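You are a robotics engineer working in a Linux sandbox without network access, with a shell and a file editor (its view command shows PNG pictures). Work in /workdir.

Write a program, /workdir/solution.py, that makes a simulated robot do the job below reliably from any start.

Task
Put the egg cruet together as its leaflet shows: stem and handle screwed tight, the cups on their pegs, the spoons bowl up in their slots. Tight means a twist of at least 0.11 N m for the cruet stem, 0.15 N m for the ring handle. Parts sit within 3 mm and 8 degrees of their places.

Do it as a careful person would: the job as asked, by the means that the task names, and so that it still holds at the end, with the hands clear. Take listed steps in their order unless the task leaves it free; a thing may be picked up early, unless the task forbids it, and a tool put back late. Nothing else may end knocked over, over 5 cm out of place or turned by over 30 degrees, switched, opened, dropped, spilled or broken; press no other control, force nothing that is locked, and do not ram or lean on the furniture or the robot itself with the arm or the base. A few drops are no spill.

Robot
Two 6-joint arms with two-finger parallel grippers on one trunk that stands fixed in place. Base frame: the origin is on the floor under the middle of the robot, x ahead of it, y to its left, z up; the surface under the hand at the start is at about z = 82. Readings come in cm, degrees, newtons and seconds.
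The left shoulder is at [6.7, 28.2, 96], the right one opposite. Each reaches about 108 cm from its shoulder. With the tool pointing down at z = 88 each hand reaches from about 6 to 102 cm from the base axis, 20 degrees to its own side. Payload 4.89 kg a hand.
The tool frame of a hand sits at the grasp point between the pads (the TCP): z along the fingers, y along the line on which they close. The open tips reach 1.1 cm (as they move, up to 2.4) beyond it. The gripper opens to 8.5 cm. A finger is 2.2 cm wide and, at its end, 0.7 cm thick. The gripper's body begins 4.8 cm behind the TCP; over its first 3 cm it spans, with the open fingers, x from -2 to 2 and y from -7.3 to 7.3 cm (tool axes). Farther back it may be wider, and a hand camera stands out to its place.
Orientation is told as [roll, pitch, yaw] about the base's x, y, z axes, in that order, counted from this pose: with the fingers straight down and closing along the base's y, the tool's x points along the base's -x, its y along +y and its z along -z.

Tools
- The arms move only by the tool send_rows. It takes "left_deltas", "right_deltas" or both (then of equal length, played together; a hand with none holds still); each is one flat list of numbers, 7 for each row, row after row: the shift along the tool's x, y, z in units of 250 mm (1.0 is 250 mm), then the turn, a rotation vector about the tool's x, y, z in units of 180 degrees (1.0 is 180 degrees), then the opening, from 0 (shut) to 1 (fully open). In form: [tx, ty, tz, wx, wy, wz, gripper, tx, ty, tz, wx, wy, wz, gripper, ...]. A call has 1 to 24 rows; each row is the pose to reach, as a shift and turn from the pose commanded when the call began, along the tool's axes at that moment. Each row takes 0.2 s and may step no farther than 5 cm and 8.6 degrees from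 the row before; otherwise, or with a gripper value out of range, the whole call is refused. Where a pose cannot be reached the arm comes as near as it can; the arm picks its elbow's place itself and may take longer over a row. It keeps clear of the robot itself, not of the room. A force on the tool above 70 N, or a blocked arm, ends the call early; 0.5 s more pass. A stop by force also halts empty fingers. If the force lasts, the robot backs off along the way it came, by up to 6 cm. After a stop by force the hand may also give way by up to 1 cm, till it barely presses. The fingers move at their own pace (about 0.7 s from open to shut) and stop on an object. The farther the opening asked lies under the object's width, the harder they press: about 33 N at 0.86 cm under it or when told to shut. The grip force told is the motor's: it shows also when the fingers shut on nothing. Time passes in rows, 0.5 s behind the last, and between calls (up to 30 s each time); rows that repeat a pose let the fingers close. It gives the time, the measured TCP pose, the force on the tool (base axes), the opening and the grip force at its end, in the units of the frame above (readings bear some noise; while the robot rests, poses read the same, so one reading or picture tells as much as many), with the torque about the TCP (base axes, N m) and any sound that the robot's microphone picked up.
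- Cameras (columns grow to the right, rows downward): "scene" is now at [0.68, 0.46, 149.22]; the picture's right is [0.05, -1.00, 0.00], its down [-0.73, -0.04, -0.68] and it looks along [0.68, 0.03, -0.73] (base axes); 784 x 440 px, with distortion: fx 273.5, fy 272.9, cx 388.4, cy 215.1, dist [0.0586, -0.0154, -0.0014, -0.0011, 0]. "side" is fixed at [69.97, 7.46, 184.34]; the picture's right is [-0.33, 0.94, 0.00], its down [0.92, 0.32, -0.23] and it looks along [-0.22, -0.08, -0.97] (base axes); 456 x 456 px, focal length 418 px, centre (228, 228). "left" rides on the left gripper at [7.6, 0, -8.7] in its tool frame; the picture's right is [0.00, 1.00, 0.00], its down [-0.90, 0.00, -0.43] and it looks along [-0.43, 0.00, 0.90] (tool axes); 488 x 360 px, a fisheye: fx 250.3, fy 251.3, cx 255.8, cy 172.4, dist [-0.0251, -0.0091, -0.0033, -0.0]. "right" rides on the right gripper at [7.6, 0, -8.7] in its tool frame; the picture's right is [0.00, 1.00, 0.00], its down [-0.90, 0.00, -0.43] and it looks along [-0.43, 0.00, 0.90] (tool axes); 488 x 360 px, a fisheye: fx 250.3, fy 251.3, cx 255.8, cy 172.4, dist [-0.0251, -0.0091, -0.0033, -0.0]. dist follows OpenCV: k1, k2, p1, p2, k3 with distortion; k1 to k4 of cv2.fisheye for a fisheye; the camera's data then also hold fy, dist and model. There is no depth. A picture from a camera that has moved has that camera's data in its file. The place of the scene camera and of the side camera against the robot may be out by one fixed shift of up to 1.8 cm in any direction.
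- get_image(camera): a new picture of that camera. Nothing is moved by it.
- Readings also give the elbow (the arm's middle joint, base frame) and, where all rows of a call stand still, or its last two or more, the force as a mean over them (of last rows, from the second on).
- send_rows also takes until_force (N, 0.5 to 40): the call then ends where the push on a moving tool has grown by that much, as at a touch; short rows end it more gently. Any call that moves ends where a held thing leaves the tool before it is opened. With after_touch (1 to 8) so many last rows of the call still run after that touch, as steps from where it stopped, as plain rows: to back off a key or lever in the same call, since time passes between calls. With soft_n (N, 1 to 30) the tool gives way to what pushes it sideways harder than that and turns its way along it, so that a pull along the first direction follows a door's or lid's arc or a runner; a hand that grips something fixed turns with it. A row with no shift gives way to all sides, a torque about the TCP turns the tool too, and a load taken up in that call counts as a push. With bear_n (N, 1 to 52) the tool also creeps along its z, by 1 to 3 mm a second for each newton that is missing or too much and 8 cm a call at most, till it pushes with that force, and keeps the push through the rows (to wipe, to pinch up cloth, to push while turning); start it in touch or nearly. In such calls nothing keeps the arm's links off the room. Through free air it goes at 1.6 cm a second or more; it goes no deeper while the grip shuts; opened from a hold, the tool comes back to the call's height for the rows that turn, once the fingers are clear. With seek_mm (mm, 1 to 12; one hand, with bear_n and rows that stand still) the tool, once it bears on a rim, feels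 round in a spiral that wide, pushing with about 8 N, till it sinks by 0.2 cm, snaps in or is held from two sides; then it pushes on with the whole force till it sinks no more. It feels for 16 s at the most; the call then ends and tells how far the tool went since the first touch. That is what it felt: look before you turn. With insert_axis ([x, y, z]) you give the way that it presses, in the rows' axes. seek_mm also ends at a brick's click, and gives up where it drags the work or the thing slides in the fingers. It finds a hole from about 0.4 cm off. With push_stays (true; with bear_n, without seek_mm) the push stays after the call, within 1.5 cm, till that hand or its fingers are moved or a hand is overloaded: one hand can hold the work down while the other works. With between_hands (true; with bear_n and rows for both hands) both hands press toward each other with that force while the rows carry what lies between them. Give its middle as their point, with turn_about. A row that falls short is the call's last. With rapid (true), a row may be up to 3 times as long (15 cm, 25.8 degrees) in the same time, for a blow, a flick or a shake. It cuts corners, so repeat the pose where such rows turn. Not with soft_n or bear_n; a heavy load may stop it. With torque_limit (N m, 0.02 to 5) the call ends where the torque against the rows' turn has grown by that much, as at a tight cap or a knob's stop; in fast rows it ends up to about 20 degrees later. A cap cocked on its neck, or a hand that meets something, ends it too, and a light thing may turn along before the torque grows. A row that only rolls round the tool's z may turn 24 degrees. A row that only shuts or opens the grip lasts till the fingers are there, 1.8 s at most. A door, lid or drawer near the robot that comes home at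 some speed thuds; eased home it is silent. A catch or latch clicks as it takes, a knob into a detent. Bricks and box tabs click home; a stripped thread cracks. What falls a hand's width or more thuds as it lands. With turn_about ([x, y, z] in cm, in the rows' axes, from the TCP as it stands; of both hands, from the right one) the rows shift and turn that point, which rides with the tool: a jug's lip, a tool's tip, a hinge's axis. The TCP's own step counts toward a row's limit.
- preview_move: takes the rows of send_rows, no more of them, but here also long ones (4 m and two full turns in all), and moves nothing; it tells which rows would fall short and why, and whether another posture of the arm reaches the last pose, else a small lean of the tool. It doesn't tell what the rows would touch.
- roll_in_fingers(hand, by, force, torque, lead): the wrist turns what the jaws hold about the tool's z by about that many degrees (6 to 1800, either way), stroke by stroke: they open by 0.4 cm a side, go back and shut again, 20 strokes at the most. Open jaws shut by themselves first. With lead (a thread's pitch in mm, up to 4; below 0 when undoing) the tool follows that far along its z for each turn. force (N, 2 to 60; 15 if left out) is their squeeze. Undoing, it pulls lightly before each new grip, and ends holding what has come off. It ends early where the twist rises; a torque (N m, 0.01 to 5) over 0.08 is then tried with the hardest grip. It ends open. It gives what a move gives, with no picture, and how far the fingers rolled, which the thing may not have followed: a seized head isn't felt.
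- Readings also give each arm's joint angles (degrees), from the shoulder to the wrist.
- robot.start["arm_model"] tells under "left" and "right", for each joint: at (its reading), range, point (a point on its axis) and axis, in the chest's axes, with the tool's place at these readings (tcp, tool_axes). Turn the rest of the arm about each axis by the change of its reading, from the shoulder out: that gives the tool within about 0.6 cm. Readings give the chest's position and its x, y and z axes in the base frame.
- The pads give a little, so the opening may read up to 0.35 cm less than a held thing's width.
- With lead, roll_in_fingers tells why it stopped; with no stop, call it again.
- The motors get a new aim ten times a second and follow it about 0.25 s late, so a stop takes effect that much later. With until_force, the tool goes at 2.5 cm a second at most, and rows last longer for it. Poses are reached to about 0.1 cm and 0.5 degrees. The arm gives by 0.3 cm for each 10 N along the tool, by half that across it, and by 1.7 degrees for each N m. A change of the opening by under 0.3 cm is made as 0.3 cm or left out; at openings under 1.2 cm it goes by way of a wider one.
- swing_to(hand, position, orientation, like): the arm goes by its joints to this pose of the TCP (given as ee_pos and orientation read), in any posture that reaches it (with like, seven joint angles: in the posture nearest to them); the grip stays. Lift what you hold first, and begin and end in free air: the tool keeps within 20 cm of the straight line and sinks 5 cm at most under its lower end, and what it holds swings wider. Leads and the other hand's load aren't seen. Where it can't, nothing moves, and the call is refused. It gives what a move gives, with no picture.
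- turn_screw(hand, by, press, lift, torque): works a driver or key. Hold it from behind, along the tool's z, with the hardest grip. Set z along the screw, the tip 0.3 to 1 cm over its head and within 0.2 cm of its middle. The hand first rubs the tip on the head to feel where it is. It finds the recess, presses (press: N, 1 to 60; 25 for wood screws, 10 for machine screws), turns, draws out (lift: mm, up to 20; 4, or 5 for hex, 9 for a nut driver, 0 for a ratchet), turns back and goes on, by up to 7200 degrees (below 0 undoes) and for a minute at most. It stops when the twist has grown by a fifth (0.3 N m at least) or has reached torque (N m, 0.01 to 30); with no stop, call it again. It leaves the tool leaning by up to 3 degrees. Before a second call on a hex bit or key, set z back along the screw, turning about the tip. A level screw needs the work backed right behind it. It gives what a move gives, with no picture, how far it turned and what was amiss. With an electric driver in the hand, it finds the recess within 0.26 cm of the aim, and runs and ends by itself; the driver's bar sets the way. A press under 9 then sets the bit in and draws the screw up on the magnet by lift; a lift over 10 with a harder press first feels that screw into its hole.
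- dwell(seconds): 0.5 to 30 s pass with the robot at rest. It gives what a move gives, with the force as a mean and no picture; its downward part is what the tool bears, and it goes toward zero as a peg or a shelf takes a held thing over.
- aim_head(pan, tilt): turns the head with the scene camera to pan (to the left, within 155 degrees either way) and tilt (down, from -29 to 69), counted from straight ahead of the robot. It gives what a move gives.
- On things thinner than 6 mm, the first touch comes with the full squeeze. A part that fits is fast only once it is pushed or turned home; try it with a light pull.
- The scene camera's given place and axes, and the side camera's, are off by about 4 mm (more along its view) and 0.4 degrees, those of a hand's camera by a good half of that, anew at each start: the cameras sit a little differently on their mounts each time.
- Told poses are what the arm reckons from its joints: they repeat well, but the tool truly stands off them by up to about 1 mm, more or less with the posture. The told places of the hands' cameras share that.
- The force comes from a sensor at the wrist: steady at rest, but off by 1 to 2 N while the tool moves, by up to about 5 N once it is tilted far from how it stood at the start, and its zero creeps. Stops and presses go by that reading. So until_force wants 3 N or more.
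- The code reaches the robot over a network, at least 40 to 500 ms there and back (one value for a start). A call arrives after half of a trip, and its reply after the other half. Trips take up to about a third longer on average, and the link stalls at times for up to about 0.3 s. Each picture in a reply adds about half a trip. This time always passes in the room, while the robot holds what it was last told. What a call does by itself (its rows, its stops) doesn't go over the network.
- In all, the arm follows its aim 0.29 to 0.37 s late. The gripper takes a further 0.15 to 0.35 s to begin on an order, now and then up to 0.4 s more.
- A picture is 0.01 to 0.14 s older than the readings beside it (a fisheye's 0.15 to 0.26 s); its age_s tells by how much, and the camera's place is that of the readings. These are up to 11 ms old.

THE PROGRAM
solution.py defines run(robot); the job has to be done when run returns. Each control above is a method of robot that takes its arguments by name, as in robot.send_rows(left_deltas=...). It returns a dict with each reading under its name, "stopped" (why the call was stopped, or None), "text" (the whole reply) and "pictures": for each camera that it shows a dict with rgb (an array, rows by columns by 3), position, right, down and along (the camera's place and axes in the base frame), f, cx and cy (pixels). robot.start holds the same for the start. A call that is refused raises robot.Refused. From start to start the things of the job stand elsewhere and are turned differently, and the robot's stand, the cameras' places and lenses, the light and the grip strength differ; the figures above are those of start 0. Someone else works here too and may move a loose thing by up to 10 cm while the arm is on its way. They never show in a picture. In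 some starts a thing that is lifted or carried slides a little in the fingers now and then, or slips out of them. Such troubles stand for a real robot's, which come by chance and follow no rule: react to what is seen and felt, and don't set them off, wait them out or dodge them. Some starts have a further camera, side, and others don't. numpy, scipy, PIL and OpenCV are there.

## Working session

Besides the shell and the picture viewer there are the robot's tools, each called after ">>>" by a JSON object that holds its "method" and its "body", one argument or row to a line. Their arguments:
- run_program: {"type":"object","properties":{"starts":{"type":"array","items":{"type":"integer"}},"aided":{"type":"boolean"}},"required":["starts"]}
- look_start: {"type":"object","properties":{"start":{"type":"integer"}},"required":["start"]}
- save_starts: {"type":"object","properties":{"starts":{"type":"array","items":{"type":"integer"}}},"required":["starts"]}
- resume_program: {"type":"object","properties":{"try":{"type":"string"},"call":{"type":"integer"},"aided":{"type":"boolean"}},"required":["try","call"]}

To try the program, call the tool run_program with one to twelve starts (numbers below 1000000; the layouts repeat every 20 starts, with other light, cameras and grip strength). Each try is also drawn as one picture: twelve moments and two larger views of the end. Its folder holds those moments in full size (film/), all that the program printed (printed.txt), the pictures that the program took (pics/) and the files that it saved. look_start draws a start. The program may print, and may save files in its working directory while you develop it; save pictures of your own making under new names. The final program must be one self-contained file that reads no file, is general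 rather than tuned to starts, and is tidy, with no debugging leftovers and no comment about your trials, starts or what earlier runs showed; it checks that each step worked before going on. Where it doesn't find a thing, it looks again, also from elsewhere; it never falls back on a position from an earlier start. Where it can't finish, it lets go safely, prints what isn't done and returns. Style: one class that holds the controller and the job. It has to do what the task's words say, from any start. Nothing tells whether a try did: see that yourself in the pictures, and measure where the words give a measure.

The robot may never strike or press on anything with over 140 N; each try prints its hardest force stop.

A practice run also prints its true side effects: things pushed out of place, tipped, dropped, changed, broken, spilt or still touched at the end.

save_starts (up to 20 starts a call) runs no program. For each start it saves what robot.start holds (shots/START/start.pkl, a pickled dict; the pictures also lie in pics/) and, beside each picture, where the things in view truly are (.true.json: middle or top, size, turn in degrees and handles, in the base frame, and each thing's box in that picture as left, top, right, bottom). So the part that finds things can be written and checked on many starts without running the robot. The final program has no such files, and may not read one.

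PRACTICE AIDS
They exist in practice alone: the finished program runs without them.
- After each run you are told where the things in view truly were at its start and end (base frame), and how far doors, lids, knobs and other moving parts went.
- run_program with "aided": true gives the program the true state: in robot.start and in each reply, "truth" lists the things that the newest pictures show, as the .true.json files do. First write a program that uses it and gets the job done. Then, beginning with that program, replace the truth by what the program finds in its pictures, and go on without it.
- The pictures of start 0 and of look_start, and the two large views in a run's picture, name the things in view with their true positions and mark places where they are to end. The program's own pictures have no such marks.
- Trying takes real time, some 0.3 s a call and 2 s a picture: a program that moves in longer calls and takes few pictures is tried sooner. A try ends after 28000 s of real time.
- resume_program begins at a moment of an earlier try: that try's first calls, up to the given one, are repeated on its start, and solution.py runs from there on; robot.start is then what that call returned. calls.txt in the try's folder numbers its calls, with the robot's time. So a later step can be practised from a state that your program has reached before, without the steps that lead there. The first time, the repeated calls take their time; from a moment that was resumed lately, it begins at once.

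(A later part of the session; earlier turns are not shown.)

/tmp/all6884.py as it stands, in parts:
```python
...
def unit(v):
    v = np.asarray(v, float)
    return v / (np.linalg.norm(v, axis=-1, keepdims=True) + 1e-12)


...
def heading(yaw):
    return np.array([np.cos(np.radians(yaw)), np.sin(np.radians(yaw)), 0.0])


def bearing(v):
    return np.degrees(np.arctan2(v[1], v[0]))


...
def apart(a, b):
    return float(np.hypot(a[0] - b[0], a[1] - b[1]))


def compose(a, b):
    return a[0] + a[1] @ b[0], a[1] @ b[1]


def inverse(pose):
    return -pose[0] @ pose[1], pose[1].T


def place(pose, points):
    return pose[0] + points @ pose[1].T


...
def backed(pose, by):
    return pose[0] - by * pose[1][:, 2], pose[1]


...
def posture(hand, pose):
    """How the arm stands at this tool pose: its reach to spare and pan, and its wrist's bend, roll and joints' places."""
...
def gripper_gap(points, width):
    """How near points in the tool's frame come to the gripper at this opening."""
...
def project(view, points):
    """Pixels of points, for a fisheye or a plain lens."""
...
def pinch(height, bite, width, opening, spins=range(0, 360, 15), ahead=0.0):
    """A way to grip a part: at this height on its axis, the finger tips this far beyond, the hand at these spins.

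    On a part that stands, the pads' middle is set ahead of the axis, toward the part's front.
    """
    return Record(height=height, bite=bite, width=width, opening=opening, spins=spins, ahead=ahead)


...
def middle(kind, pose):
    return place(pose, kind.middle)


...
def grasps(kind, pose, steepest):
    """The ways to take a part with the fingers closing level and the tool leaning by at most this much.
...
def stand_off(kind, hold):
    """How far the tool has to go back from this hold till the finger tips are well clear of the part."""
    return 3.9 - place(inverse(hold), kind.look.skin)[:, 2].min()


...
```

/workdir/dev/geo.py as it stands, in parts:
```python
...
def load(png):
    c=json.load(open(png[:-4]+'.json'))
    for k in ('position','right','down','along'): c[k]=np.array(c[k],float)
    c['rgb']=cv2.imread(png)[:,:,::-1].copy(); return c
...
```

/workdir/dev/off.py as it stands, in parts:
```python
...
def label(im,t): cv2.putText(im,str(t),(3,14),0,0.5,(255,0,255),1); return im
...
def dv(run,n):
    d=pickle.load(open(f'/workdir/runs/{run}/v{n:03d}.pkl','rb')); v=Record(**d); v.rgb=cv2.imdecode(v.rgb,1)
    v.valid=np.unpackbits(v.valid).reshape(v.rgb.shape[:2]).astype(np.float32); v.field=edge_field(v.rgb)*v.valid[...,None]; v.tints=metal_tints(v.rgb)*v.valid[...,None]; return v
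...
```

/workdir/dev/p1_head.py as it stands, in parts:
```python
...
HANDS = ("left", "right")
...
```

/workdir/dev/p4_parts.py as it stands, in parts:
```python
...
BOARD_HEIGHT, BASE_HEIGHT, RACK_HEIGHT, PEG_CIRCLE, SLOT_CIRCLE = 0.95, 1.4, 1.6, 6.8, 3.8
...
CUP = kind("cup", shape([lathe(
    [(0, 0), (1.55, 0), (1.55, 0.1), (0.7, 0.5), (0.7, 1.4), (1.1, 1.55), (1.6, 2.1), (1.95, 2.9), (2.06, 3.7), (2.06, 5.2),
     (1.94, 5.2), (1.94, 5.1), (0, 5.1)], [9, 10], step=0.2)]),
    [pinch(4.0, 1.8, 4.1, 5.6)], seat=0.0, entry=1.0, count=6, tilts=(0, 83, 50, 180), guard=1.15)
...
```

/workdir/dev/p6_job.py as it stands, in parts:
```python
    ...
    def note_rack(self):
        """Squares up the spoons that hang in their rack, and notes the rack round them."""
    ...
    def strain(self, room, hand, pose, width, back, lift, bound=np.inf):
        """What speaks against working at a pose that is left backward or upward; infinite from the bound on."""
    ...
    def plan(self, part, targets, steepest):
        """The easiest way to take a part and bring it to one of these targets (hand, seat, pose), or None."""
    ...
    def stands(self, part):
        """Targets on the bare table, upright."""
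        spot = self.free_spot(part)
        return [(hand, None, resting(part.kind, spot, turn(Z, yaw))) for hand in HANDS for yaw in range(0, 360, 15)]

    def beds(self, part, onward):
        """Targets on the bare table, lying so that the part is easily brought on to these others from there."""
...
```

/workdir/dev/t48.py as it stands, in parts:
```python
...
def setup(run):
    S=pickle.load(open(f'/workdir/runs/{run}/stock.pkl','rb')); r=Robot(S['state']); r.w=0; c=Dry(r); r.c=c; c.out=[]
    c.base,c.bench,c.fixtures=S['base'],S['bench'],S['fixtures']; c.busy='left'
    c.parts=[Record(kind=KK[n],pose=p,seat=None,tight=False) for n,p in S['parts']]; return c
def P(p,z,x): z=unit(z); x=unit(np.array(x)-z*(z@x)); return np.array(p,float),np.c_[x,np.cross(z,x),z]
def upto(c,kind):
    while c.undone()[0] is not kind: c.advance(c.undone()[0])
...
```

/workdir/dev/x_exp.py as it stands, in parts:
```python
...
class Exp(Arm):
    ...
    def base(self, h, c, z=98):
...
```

```bash
cd /workdir/dev; ./L 024_112 900 2000 '> (carry|rake|make_room|beds)|TRUE (confirm|lost)|found' 130 | head -14; cat > t68.py <<'E'
from t48 import *
c=setup('024_start112'); c.hy=0; c.note_rack(); upto(c,CUP)
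cups=[p for p in c.parts if p.kind is CUP]; b=c.base['right']
for cup,seat in zip(cups,(2,3,4,5,0)):
    pass
pts=[(61.7,-0.1),(74.1,-5.7),(67.3,3.9),(62.4,-6.9),(68.6,-9.6)]
for cup,p in zip(cups,pts):
    seat=min(range(6),key=lambda s:apart(place(b,PEG_CIRCLE*heading(60*s)),p)); cup.seat=seat; cup.pose=place(b,PEG_CIRCLE*heading(60*seat)),np.eye(3)
h=cups[5]; h.pose=P([74.6,-10.57,83.5],[.97,-.22,.12],[.23,.97,0]); print('depth',place(inverse(c.bench),middle(CUP,h.pose)))
def why(c,h):
    room=c.room(h,True); K=h.kind
    for g in grasps(K,h.pose,50):
        pick=compose(h.pose,g.hold)
        near=room.data[room.query_ball_point(backed(pick,8)[0],14)]; gaps=[gripper_gap(place(inverse(pick),q[None]),g.pinch.opening) for q in near]
        print(g.spin,g.lean,'slant %.0f'%g.slant,[round(c.strain(room,hand,pick,g.pinch.opening,stand_off(K,g.hold),2.5),1) for hand in HANDS],'gap %.2f'%min(gaps),place(inverse(c.bench),near[np.argmin(gaps)]),'roll %.0f'%posture('right',pick).roll)
if __name__=='__main__':
    why(c,h)
    bd=c.beds(h,c.stands(h)); print([round(bearing(x[2][1][:,2])) for x in bd[::2]]); pl=c.plan(h,bd,50); print(pl and pl.cost)
E
python3 t68.py | sed 's/np.float64//g'
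```

```text
> beds t=917 cup@<[74.8 -10.57 82.97] z[0.96 -0.22 0.19] x[0.23 0.97 -0.]> [[left,None,<[47.3 3.17 82.] x[1. 0 0.]>],[left,None,<[
> rake t=917 cup@<[74.8 -10.57 82.97] z[0.96 -0.22 0.19] x[0.23 0.97 -0.]>
. TRUE confirm cup true-model [-0.28 0.09 0.38] tilt 82/77 yaw 102.0/77
. found 0.56 off 0.34 cup@<[74.75 -10.7 83.14] z[0.96 -0.2 0.19] x[0.21 0.98 0.]>
> beds t=1169 cup@<[74.75 -10.7 83.14] z[0.96 -0.2 0.19] x[0.21 0.98 0.]> [[left,None,<[47.3 3.17 82.] x[1. 0 0.]>],[left,None,<[4
> rake t=1169 cup@<[74.75 -10.7 83.14] z[0.96 -0.2 0.19] x[0.21 0.98 0.]>
. TRUE confirm cup true-model [-0.28 0.08 0.41] tilt 82/77 yaw 102.0/77
. found 0.55 off 0.44 cup@<[74.8 -10.53 83.] z[0.95 -0.24 0.19] x[0.24 0.97 -0.]>
> beds t=1297 cup@<[74.8 -10.53 83.] z[0.95 -0.24 0.19] x[0.24 0.97 -0.]> [[left,None,<[47.3 3.17 82.] x[1. 0 0.]>],[left,None,<[4
> rake t=1297 cup@<[74.8 -10.53 83.] z[0.95 -0.24 0.19] x[0.24 0.97 -0.]>
. TRUE confirm cup true-model [-0.27 0.09 0.38] tilt 82/78 yaw 102.0/77
. found 0.49 off 0.27 cup@<[74.72 -10.71 83.23] z[0.96 -0.2 0.18] x[0.2 0.98 0.]>
> beds t=1572 cup@<[74.72 -10.71 83.23] z[0.96 -0.2 0.18] x[0.2 0.98 0.]> [[left,None,<[47.3 3.17 82.] x[1. 0 0.]>],[left,None,<[4
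> rake t=1572 cup@<[74.72 -10.71 83.23] z[0.96 -0.2 0.18] x[0.2 0.98 0.]>
depth [ 8.31 -9.1   1.81]
90 -80 slant 3 [inf, inf] gap 0.00 [ 18.05 -13.    12.  ] roll 155
270 80 slant 3 [inf, inf] gap 0.00 [12.05 -8.    6.  ] roll -25
90 -90 slant 7 [inf, inf] gap 0.00 [12.05 -5.    6.  ] roll 153
270 90 slant 7 [inf, inf] gap 0.00 [12.05 -5.    6.  ] roll -27
90 -70 slant 13 [inf, inf] gap 0.00 [12.05 -8.    5.  ] roll 156
270 70 slant 13 [inf, inf] gap 0.00 [12.05 -8.    5.  ] roll -24
90 -100 slant 17 [inf, inf] gap 0.00 [12.05 -7.    2.  ] roll 153
270 100 slant 17 [inf, inf] gap 0.00 [12.05 -7.    2.  ] roll -27
90 -60 slant 23 [inf, inf] gap 0.00 [12.05 -9.    5.  ] roll 159
270 60 slant 23 [inf, inf] gap 0.00 [12.05 -9.    5.  ] roll -21
90 -110 slant 27 [inf, inf] gap 0.00 [12.05 -7.    2.  ] roll 153
270 110 slant 27 [inf, inf] gap 0.00 [-1.94 -6.04  6.6 ] roll -27
90 -50 slant 33 [inf, inf] gap 0.00 [ 11.5 -17.    8. ] roll 161
270 50 slant 33 [inf, inf] gap 0.00 [ 11.5 -17.    8. ] roll -19
90 -120 slant 37 [inf, inf] gap 0.00 [ 6.17 -5.47  6.6 ] roll 154
270 120 slant 37 [inf, inf] gap 0.00 [-2.08 -6.81  5.1 ] roll -26
90 -40 slant 43 [inf, inf] gap 0.00 [ 11.5 -17.    8. ] roll 164
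270 40 slant 43 [inf, inf] gap 0.00 [ 11.5 -17.    8. ] roll -16
90 -130 slant 47 [inf, inf] gap 0.00 [ 0.24 -7.99  6.5 ] roll 156
270 130 slant 47 [inf, inf] gap 0.00 [-1.87 -7.02  4.1 ] roll -24
[-90, -60, -30, 0, 30, 60, 90, 120, 150, 180, -150, -120]
None
```

```bash
cd /workdir/dev; ls ../runs/024_start112/film | tail -4; cat > t69.py <<'E'
from off import *
ims=[]
for run in ('024_start112','024_start110','024_start97','024_start122'):
    s=pickle.load(open(f'/workdir/runs/{run}/stock.pkl','rb'))
    xs=np.arange(28,-12,-0.12); ys=np.arange(50,-45,-0.12)
    G=place(s['bench'],np.dstack(np.broadcast_arrays(xs[:,None],ys[None],0.3)))
    acc=[]
    ns=sorted(int(os.path.basename(f)[1:4]) for f in glob.glob(f'/workdir/runs/{run}/v[0-9][0-9][0-9].pkl'))
    for n in ns[-130::2]:
        v=dv(run,n); u=project(v,G).astype(np.float32)
        im=cv2.remap(v.rgb,u[...,0],u[...,1],1).astype(np.float32); ok=(cv2.remap(v.valid,u[...,0],u[...,1],1)>0.9)&(unit(v.position-G)[...,2]>0.7)
        im[~ok]=np.nan; acc.append(im)
    im=np.nan_to_num(np.nanmedian(acc,0)).astype(np.uint8).copy()
    for x in range(-10,28,10):
        for y in range(-40,51,10): cv2.drawMarker(im,(int((50-y)/.12),int((28-x)/.12)),(0,0,255),0,6)
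    ims.append(label(im,run))
cv2.imwrite('/workdir/v/a.png',np.vstack(ims)[...,::-1])
E
python3 t69.py 2>&1 | grep -v -i warn | head
```

```text
08_1116s.png
09_1410s.png
10_1651s.png
11_2002s.png
  im=np.nan_to_num(np.nanmedian(acc,0)).astype(np.uint8).copy()
```

View /workdir/v/a.png

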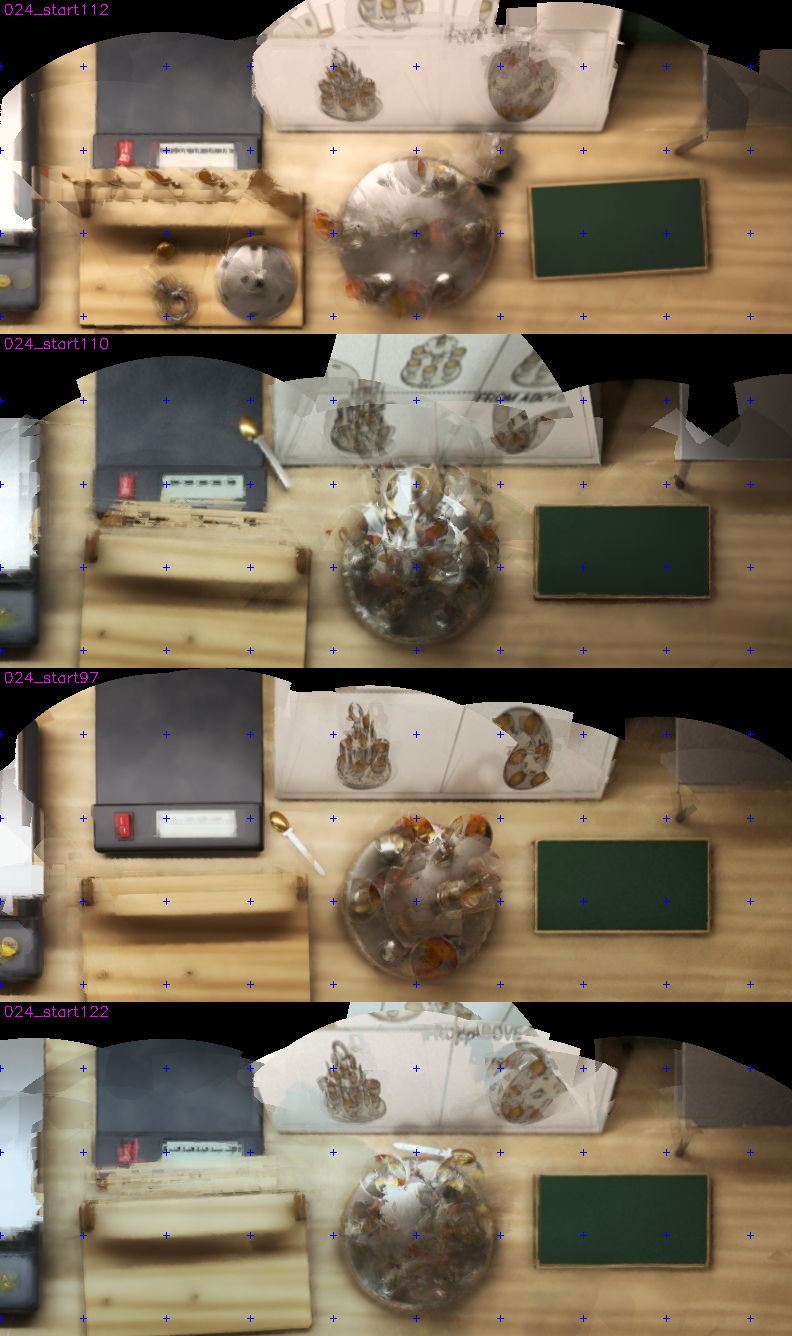

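```bash
cd /workdir/dev; ls; wc -l p*.py; cat all.sh mk.sh
```

```text
L
LN.npy
all.sh
bak019
bak021
bak022
bak023
base.pkl
cands.pkl
close_true.pkl
dbg.py
dbg2.py
e1.py
e10.py
e11.py
e2.py
e3.py
e4.py
e5.py
e6.py
e7.py
e8.py
e9.py
ed.py
fake.py
geo.py
geo0.py
go.sh
go14.sh
go2.sh
inject.py
lib0.py
lying.pkl
mk.sh
names.py
off.py
old_p6.txt
p1_head.py
p2_geom.py
p3_shape.py
p4_parts.py
p5_arm.py
p6_job.py
replay.py
ring0.py
stockonly.py
t1.py
t10.py
t11.py
t12.py
t13.py
t14.py
t15.py
t16.py
t17.py
t18.py
t19.py
t2.py
t20.py
t21.py
t22.py
t23.py
t24.py
t25.py
t26.py
t27.py
t28.py
t29.py
t3.py
t30.py
t31.py
t32.py
t33.py
t34.py
t35.py
t36.py
t37.py
t38.py
t39.py
t4.py
t40.py
t41.py
t42.py
t43.py
t44.py
t45.py
t46.py
t47.py
t48.py
t49.py
t5.py
t50.py
t51.py
t52.py
t53.py
t54.py
t55.py
t56.py
t57.py
t58.py
t59.py
t6.py
t60.py
t61.py
t62.py
t63.py
t64.py
t65.py
t66.py
t67.py
t68.py
t69.py
t7.py
t8.py
t9.py
t_base.py
t_cal.py
t_gauge.py
t_grip.py
x_arm.py
x_exp.py
   38 p1_head.py
  275 p2_geom.py
  229 p3_shape.py
  237 p4_parts.py
  247 p5_arm.py
  599 p6_job.py
 1625 total
cd /workdir/dev; ./mk.sh p1_head.py p2_geom.py p3_shape.py p4_parts.py p5_arm.py p6_job.py dbg.py dbg2.py "$@"; python3 names.py
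#!/bin/bash
# mk.sh files... : concatenate into solution.py
cd /workdir/dev; cat "$@" | grep -v '^from geo' > ../solution.py
```

```bash
cd /workdir/dev; cat p1_head.py p2_geom.py
```

```text
"""Puts the egg cruet together: stem, cups, spoon plate, collar, ring handle, spoons.

Lengths are in cm and angles in degrees. Parts are found by fitting their outlines to the pictures of the hand
cameras; a pose is a pair (point, rotation matrix).
"""
from contextlib import suppress
from types import SimpleNamespace as Record

import cv2
import numpy as np
from scipy.optimize import least_squares
from scipy.spatial import cKDTree
from scipy.spatial.transform import Rotation

HANDS = ("left", "right")
X, Y, Z = np.eye(3)
DOWN = np.diag([-1.0, 1.0, -1.0])
FULL_WIDTH = 8.5
TABLE = 82.0
SILVER, GILT = 0, 1
SIDE = {"left": 1, "right": -1}
SHOULDER = {hand: np.array([6.0, 42.0 * SIDE[hand], 96.0]) for hand in HANDS}
CAMERA, GAZE = np.array([7.6, 0.0, -8.7]), np.array([-0.43, 0.0, 0.903])
CLOSE = 19.0  # the camera's distance for a close look
FAINT, FAIR, SURE = 0.38, 0.47, 0.55  # how well a part has to match the pictures
HOVER = 2.5  # how far a part is kept over its place, which is also how far it may slide in the fingers
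RAKE = 4.5  # how far a part is drawn out of a corner
SLOT_TRIES = (0, 0.08, -0.08, 0, 0.16, -0.16, 0.04, -0.04, 0.24, -0.24, 0.12, -0.12, 0.33, -0.33, 0)  # across a slot

# Straight edges of the open gripper as its own camera sees them (tool frame, from - to); the other finger mirrors them.
GRIPPER_EDGES = (
    (-1.164, 4.275, 1.186, -1.167, 4.275, -1.838), (0.794, 4.237, 1.137, -0.530, 4.222, 1.136),
    (0.977, 4.882, 1.077, 0.963, 4.319, 1.069), (0.650, 5.727, -1.973, 0.692, 5.692, -0.344),
    (1.550, 3.155, -4.605, 1.606, 2.284, -5.635), (1.680, 3.061, -6.653, 1.657, 4.053, -5.502),
    (-1.262, 6.259, -3.843, -1.341, 6.015, -6.160), (1.104, 7.199, -7.062, 1.148, 7.544, -4.091),
    (0.999, 1.419, -4.776, 0.989, 0.936, -4.769), (0.972, 0.715, -4.783, 0.988, 0.206, -4.930),
    (0.610, 6.646, -3.097, 0.713, 6.111, -2.993))


# ---------------------------------------------------------------- geometry

def unit(v):
    v = np.asarray(v, float)
    return v / (np.linalg.norm(v, axis=-1, keepdims=True) + 1e-12)


def turn(axis, degrees):
    return Rotation.from_rotvec(unit(axis) * np.radians(degrees)).as_matrix()


def pointing(yaw, lean=0.0):
    """The tool pointing down, its fingers leaning ahead by this much."""
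    return turn(Z, yaw) @ turn(Y, -lean) @ DOWN


def heading(yaw):
    return np.array([np.cos(np.radians(yaw)), np.sin(np.radians(yaw)), 0.0])


def bearing(v):
    return np.degrees(np.arctan2(v[1], v[0]))


def wrap(angle, period=360.0):
    return (angle + period / 2) % period - period / 2


def angle_between(a, b):
    return np.degrees(np.arccos(np.clip(unit(a) @ unit(b), -1, 1)))


def aligning(a, b):
    """The smallest rotation that takes direction a to direction b."""
    return turn(np.cross(a, b), angle_between(a, b))


def flat(v):
    return np.array([v[0], v[1], 0.0])


def at_height(v, z):
    return np.array([v[0], v[1], z])


def apart(a, b):
    return float(np.hypot(a[0] - b[0], a[1] - b[1]))


def compose(a, b):
    return a[0] + a[1] @ b[0], a[1] @ b[1]


def inverse(pose):
    return -pose[0] @ pose[1], pose[1].T


def place(pose, points):
    return pose[0] + points @ pose[1].T


def halfway(a, b):
    return (a[0] + b[0]) / 2, Rotation.from_matrix([a[1], b[1]]).mean().as_matrix()


def raised(pose, by):
    return pose[0] + by * Z, pose[1]


def backed(pose, by):
    return pose[0] - by * pose[1][:, 2], pose[1]


# ---------------------------------------------------------------- the arms' build

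def tip_reach(width):
    """How far the finger tips stand beyond the TCP at this opening."""
    return np.sqrt(5.75 ** 2 - (width / 2 - 0.57) ** 2) - 3.3


def posture(hand, pose):
    """How the arm stands at this tool pose: its reach to spare and pan, and its wrist's bend, roll and joints' places."""
    point, axes = pose
    wrist = point - 24.2 * axes[:, 2] - SHOULDER[hand]
    pan = bearing(wrist) + SIDE[hand] * np.degrees(np.arcsin(13.4 / max(np.hypot(*wrist[:2]), 13.4)))
    across = heading(pan + 90)
    link = unit(np.cross(axes[:, 2], across))
    joints = np.array([wrist, wrist - 10.0 * link, wrist - 10.0 * link - across * (wrist @ across)])
    return Record(spare=81.7 - np.linalg.norm(joints[2]), pan=pan, joints=joints + SHOULDER[hand],
                  bend=angle_between(axes[:, 2], across), roll=bearing([-link @ axes[:, 0], -link @ axes[:, 1]]))


def lean_and_yaw(hand, pose):
    """The tool's lean as a rotation vector, and its yaw counted so that it follows the wrist's roll."""
    lean = aligning(-Z, pose[1][:, 2])
    pan = posture(hand, pose).pan
    return Rotation.from_matrix(lean).as_rotvec(), pan + wrap(bearing(-lean.T @ pose[1][:, 0]) - pan)


def between(hand, start, end, step, swivel):
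    """The poses of a straight move, in steps of at most this length and angle."""
    (lean0, yaw0), (lean1, yaw1) = lean_and_yaw(hand, start), lean_and_yaw(hand, end)
    turning = np.hypot(np.degrees(np.linalg.norm(lean1 - lean0)), yaw1 - yaw0)
    count = max(1, int(np.ceil(max(np.linalg.norm(end[0] - start[0]) / step, turning / swivel))))
    return [(start[0] + (end[0] - start[0]) * s,
             Rotation.from_rotvec(lean0 + (lean1 - lean0) * s).as_matrix() @ pointing(yaw0 + (yaw1 - yaw0) * s))
            for s in np.arange(1, count + 1) / count]


def gripper_gap(points, width):
    """How near points in the tool's frame come to the gripper at this opening."""
    pad, tip = width / 2, tip_reach(max(width - 1.5, 1.0))
    boxes = np.array([(-1.1, 1.1, pad, pad + 0.9, tip - 1.2, tip), (-1.1, 1.1, pad, pad + 1.15, tip - 2.4, tip - 1.2),
                      (-1.1, 1.1, pad, pad + 1.5, tip - 4.1, tip - 2.4), (-1.85, 1.85, 0.7, pad + 1.4, -8.3, tip - 4.1),
                      (-1.35, 1.35, pad, pad + 3.4, -8.5, tip - 4.0), (-1.35, 1.35, pad, pad / 2 + 5.0, -9.0, tip - 6.0),
                      (-1.35, 1.35, pad, pad / 3 + 6.1, -9.3, tip - 7.6), (-1.8, 1.8, 0, 2.6, -8.5, -4.8),
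                      (-3.75, 3.75, 0, 2.0, -20, -7.8), (-2.0, 2.0, 0, 3.75, -20, -7.8), (-3.1, 3.1, 0, 3.1, -20, -7.8),
                      (0, 10.0, 0, 1.3, -11.3, -8.1)])
    points = np.c_[points[:, 0], np.abs(points[:, 1]), points[:, 2]][:, None]
    return np.linalg.norm(np.clip(points, boxes[:, ::2], boxes[:, 1::2]) - points, axis=2).min(initial=9.0)


# ---------------------------------------------------------------- pictures

def project(view, points):
    """Pixels of points, for a fisheye or a plain lens."""
    x, y, z = np.moveaxis((points - view.position) @ view.axes, -1, 0)
    k = view.dist
    if view.fisheye:
        r = np.hypot(x, y) + 1e-9
        t = np.arctan2(r, z)
        t2 = t * t
        s = t * (1 + t2 * (k[0] + t2 * (k[1] + t2 * (k[2] + t2 * k[3])))) / r
        u, v = x * s, y * s
    else:
        z = np.maximum(z, 1e-3)
        x, y = np.clip(x / z, -2, 2), np.clip(y / z, -2, 2)
        r2 = x * x + y * y
        s = 1 + r2 * (k[0] + r2 * (k[1] + r2 * k[4]))
        u = x * s + 2 * k[2] * x * y + k[3] * (r2 + 2 * x * x)
        v = y * s + k[2] * (r2 + 2 * y * y) + 2 * k[3] * x * y
    return np.stack([u, v], -1) * view.focal + view.centre


def project_edges(view, points, tangents):
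    """Pixels of edge points, and the edges' unit normals in the picture."""
    pixels = project(view, points)
    along = unit(project(view, points + 0.01 * tangents) - pixels)
    return pixels, np.stack([-along[..., 1], along[..., 0]], -1)


def sample(image, pixels):
    """The image at a two-dimensional array of pixels; zero outside it."""
    return cv2.remap(image, pixels.astype(np.float32), None, cv2.INTER_LINEAR)


def edge_field(rgb, blur=0.7, floor=1.5):
    """Edge strength against the local contrast, as a vector at twice the gradient's angle. Colour counts threefold."""
    image = cv2.GaussianBlur(rgb.astype(np.float32), (0, 0), blur)
    image = 3 * image - 2 * image.mean(2, keepdims=True)
    gx = cv2.Scharr(image, cv2.CV_32F, 1, 0, scale=1 / 32)
    gy = cv2.Scharr(image, cv2.CV_32F, 0, 1, scale=1 / 32)
    xx, xy, yy = (gx * gx).mean(2), (gx * gy).mean(2), (gy * gy).mean(2)
    energy = xx + yy + 1e-9
    gain = 1 / (np.sqrt(energy) * (np.sqrt(cv2.GaussianBlur(energy, (0, 0), 3.0)) + floor))
    return np.dstack([(xx - yy) * gain, 2 * xy * gain])


def response(field, normals):
    """How strongly samples of an edge field show edges with these normals."""
    nx, ny = normals[..., 0], normals[..., 1]
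    return field[..., 0] * (nx * nx - ny * ny) + field[..., 1] * 2 * nx * ny


def metal_tints(rgb):
    """How much each pixel stands out from the wood as a silver glint, and as gilt."""
    image = cv2.GaussianBlur(rgb.astype(np.float32), (0, 0), 0.8) + 10
    warmth, light = np.log(image[..., 0] / image[..., 2]), image[..., 1]
    wood = (warmth > 0.3) & (light > 50)
    wood_warmth, wood_light = (np.median(np.r_[a[wood], usual]) for a, usual in ((warmth, 0.5), (light, 150)))
    silver = np.clip((0.75 - warmth / wood_warmth) / 0.4, 0, 1) * np.clip((light / wood_light - 0.5) / 0.4, 0, 1)
    glints = cv2.morphologyEx(silver.astype(np.float32), cv2.MORPH_TOPHAT, np.ones((25, 25)))
    return np.dstack([glints, np.clip((warmth - wood_warmth - 0.3) / 0.3, 0, 1)]).astype(np.float32)


def make_view(picture):
    axes = np.array([picture["right"], picture["down"], picture["along"]], float).T
    return Record(rgb=picture["rgb"], position=np.array(picture["position"], float),
                  axes=Rotation.from_matrix(axes).as_matrix(), fisheye=picture.get("model") == "fisheye",
                  focal=np.array([picture["f"], picture.get("fy", picture["f"])]),
                  centre=np.array([picture["cx"], picture["cy"]]), dist=np.array(picture.get("dist", np.zeros(5))),
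                  valid=np.ones(picture["rgb"].shape[:2], np.float32), field=edge_field(picture["rgb"]),
                  tints=metal_tints(picture["rgb"]))


def moved(view, position, axes):
    return Record(**{**vars(view), "position": position, "axes": axes})


def masked(view, valid):
    """The view with only this part of its picture left."""
    return Record(**{**vars(view), "valid": view.valid * valid, "field": view.field * valid[..., None],
                     "tints": view.tints * valid[..., None]})


def calibrate_mount(view):
    """Where a hand camera truly sits, from the open gripper's outline in its picture.

    The view is given in the tool's frame. Returns the view at its true place and the share of the outline that fits.
    """
    points, tangents, sides = [], [], []
    for edge in np.reshape(GRIPPER_EDGES, (-1, 2, 3)):
        for side in (1, -1):
            a, b = edge * [1, side, 1]
            count = int(np.clip(np.linalg.norm(b - a) * 6, 4, 12))
            points += list(np.linspace(a, b, count))
            tangents += [b - a] * count
            sides += [side] * count
    points, tangents, sides = np.array(points), np.array(tangents), np.array(sides)[:, None]
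    grey = cv2.GaussianBlur(view.rgb.astype(np.float32).mean(2), (0, 0), 0.8)
    rows = np.arange(len(points))[:, None]

    def mounted(x):
        return moved(view, view.position + x[:3], view.axes @ Rotation.from_rotvec(x[3:6], degrees=True).as_matrix())

    def outline(x):
        pixels, normals = project_edges(mounted(x), points, tangents)
        return pixels + normals * sides * (x[6] - 1.0), normals * sides

    def misfit(x, seen):
        pixels, normals = outline(x)
        return ((seen - pixels) * normals).sum(1)

    x = np.zeros(7)
    for span, spread in ((24, 6.0), (12, 3.0), (6, 1.5), (3, 0.5), (2, 0.3)):
        pixels, normals = outline(x)
        steps = np.arange(-span - 2, span + 2.01, 0.25)
        inner, before, after = (sample(grey, pixels[:, None] + normals[:, None] * (steps + d)[:, None])
                                for d in (-2.5, -0.75, 0.75))
        rise = after - before
        near = np.clip((rise / (inner + 15)).argmax(1)[:, None] + np.arange(-2, 7), 0, len(steps) - 1)
        peak = near[rows, rise[rows, near].argmax(1)[:, None]]
        near = np.clip(peak + np.arange(-5, 6), 0, len(steps) - 1)
        weight = np.maximum(rise[rows, near] - 0.6 * rise[rows, peak], 0) + 1e-9
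        seen = pixels + normals * ((weight * steps[near]).sum(1) / weight.sum(1))[:, None]
        good = rise[rows, peak][:, 0] > 12
        x = least_squares(lambda x: np.r_[misfit(x, seen)[good], x * spread], x, f_scale=spread,
                          loss="soft_l1" if spread > 1 else "cauchy").x
    return mounted(x), float(np.mean(good & (np.abs(misfit(x, seen)) < 0.6)))


def gripper_boxes(width):
    """The gripper at this opening as convex bodies, each given by its corners in the tool's frame."""
    pad, tip = width / 2, tip_reach(width)
    knuckle = tip - 4.7
    shapes = [(1.1, [(pad, tip), (pad + 0.7, tip), (pad + 1.5, tip - 3.8), (pad, tip - 3.8)]),
              (1.85, [(pad + 0.1, knuckle + 0.6), (pad + 1.4, knuckle + 0.6), (2.0, -8.3), (0.7, -7.3)]),
              (1.35, [(pad + 1.0, knuckle + 0.7), (pad + 3.3, knuckle + 0.5), (pad + 3.4, knuckle - 1.0),
                      (pad / 3 + 5.6, -8.5), (3.0, -8.5)])]
    bodies = [np.array([(x, side * y, z) for x in (-half, half) for y, z in corners])
              for half, corners in shapes for side in (1, -1)]
    return bodies + [np.array([(x, y, z) for x in (-1.8, 1.8) for y in (-2.6, 2.6) for z in (-4.8, -8.5)])]


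def open_area(view, width):
    """The part of a hand camera's picture (the view in the tool's frame) that shows the room."""
    hidden = np.zeros(view.rgb.shape[:2], np.uint8)
    for corners in gripper_boxes(width):
        edges = np.linspace(corners[:, None], corners[None], 5).reshape(-1, 3)
        cv2.fillConvexPoly(hidden, cv2.convexHull(np.round(project(view, edges)).astype(np.int32)), 1)
    v, u = np.indices(hidden.shape)
    hidden[np.hypot(u - view.centre[0], v - view.centre[1]) > 0.97 * view.focal[0]] = 1
    return 1.0 - cv2.dilate(hidden, np.ones((5, 5))).astype(np.float32)
```

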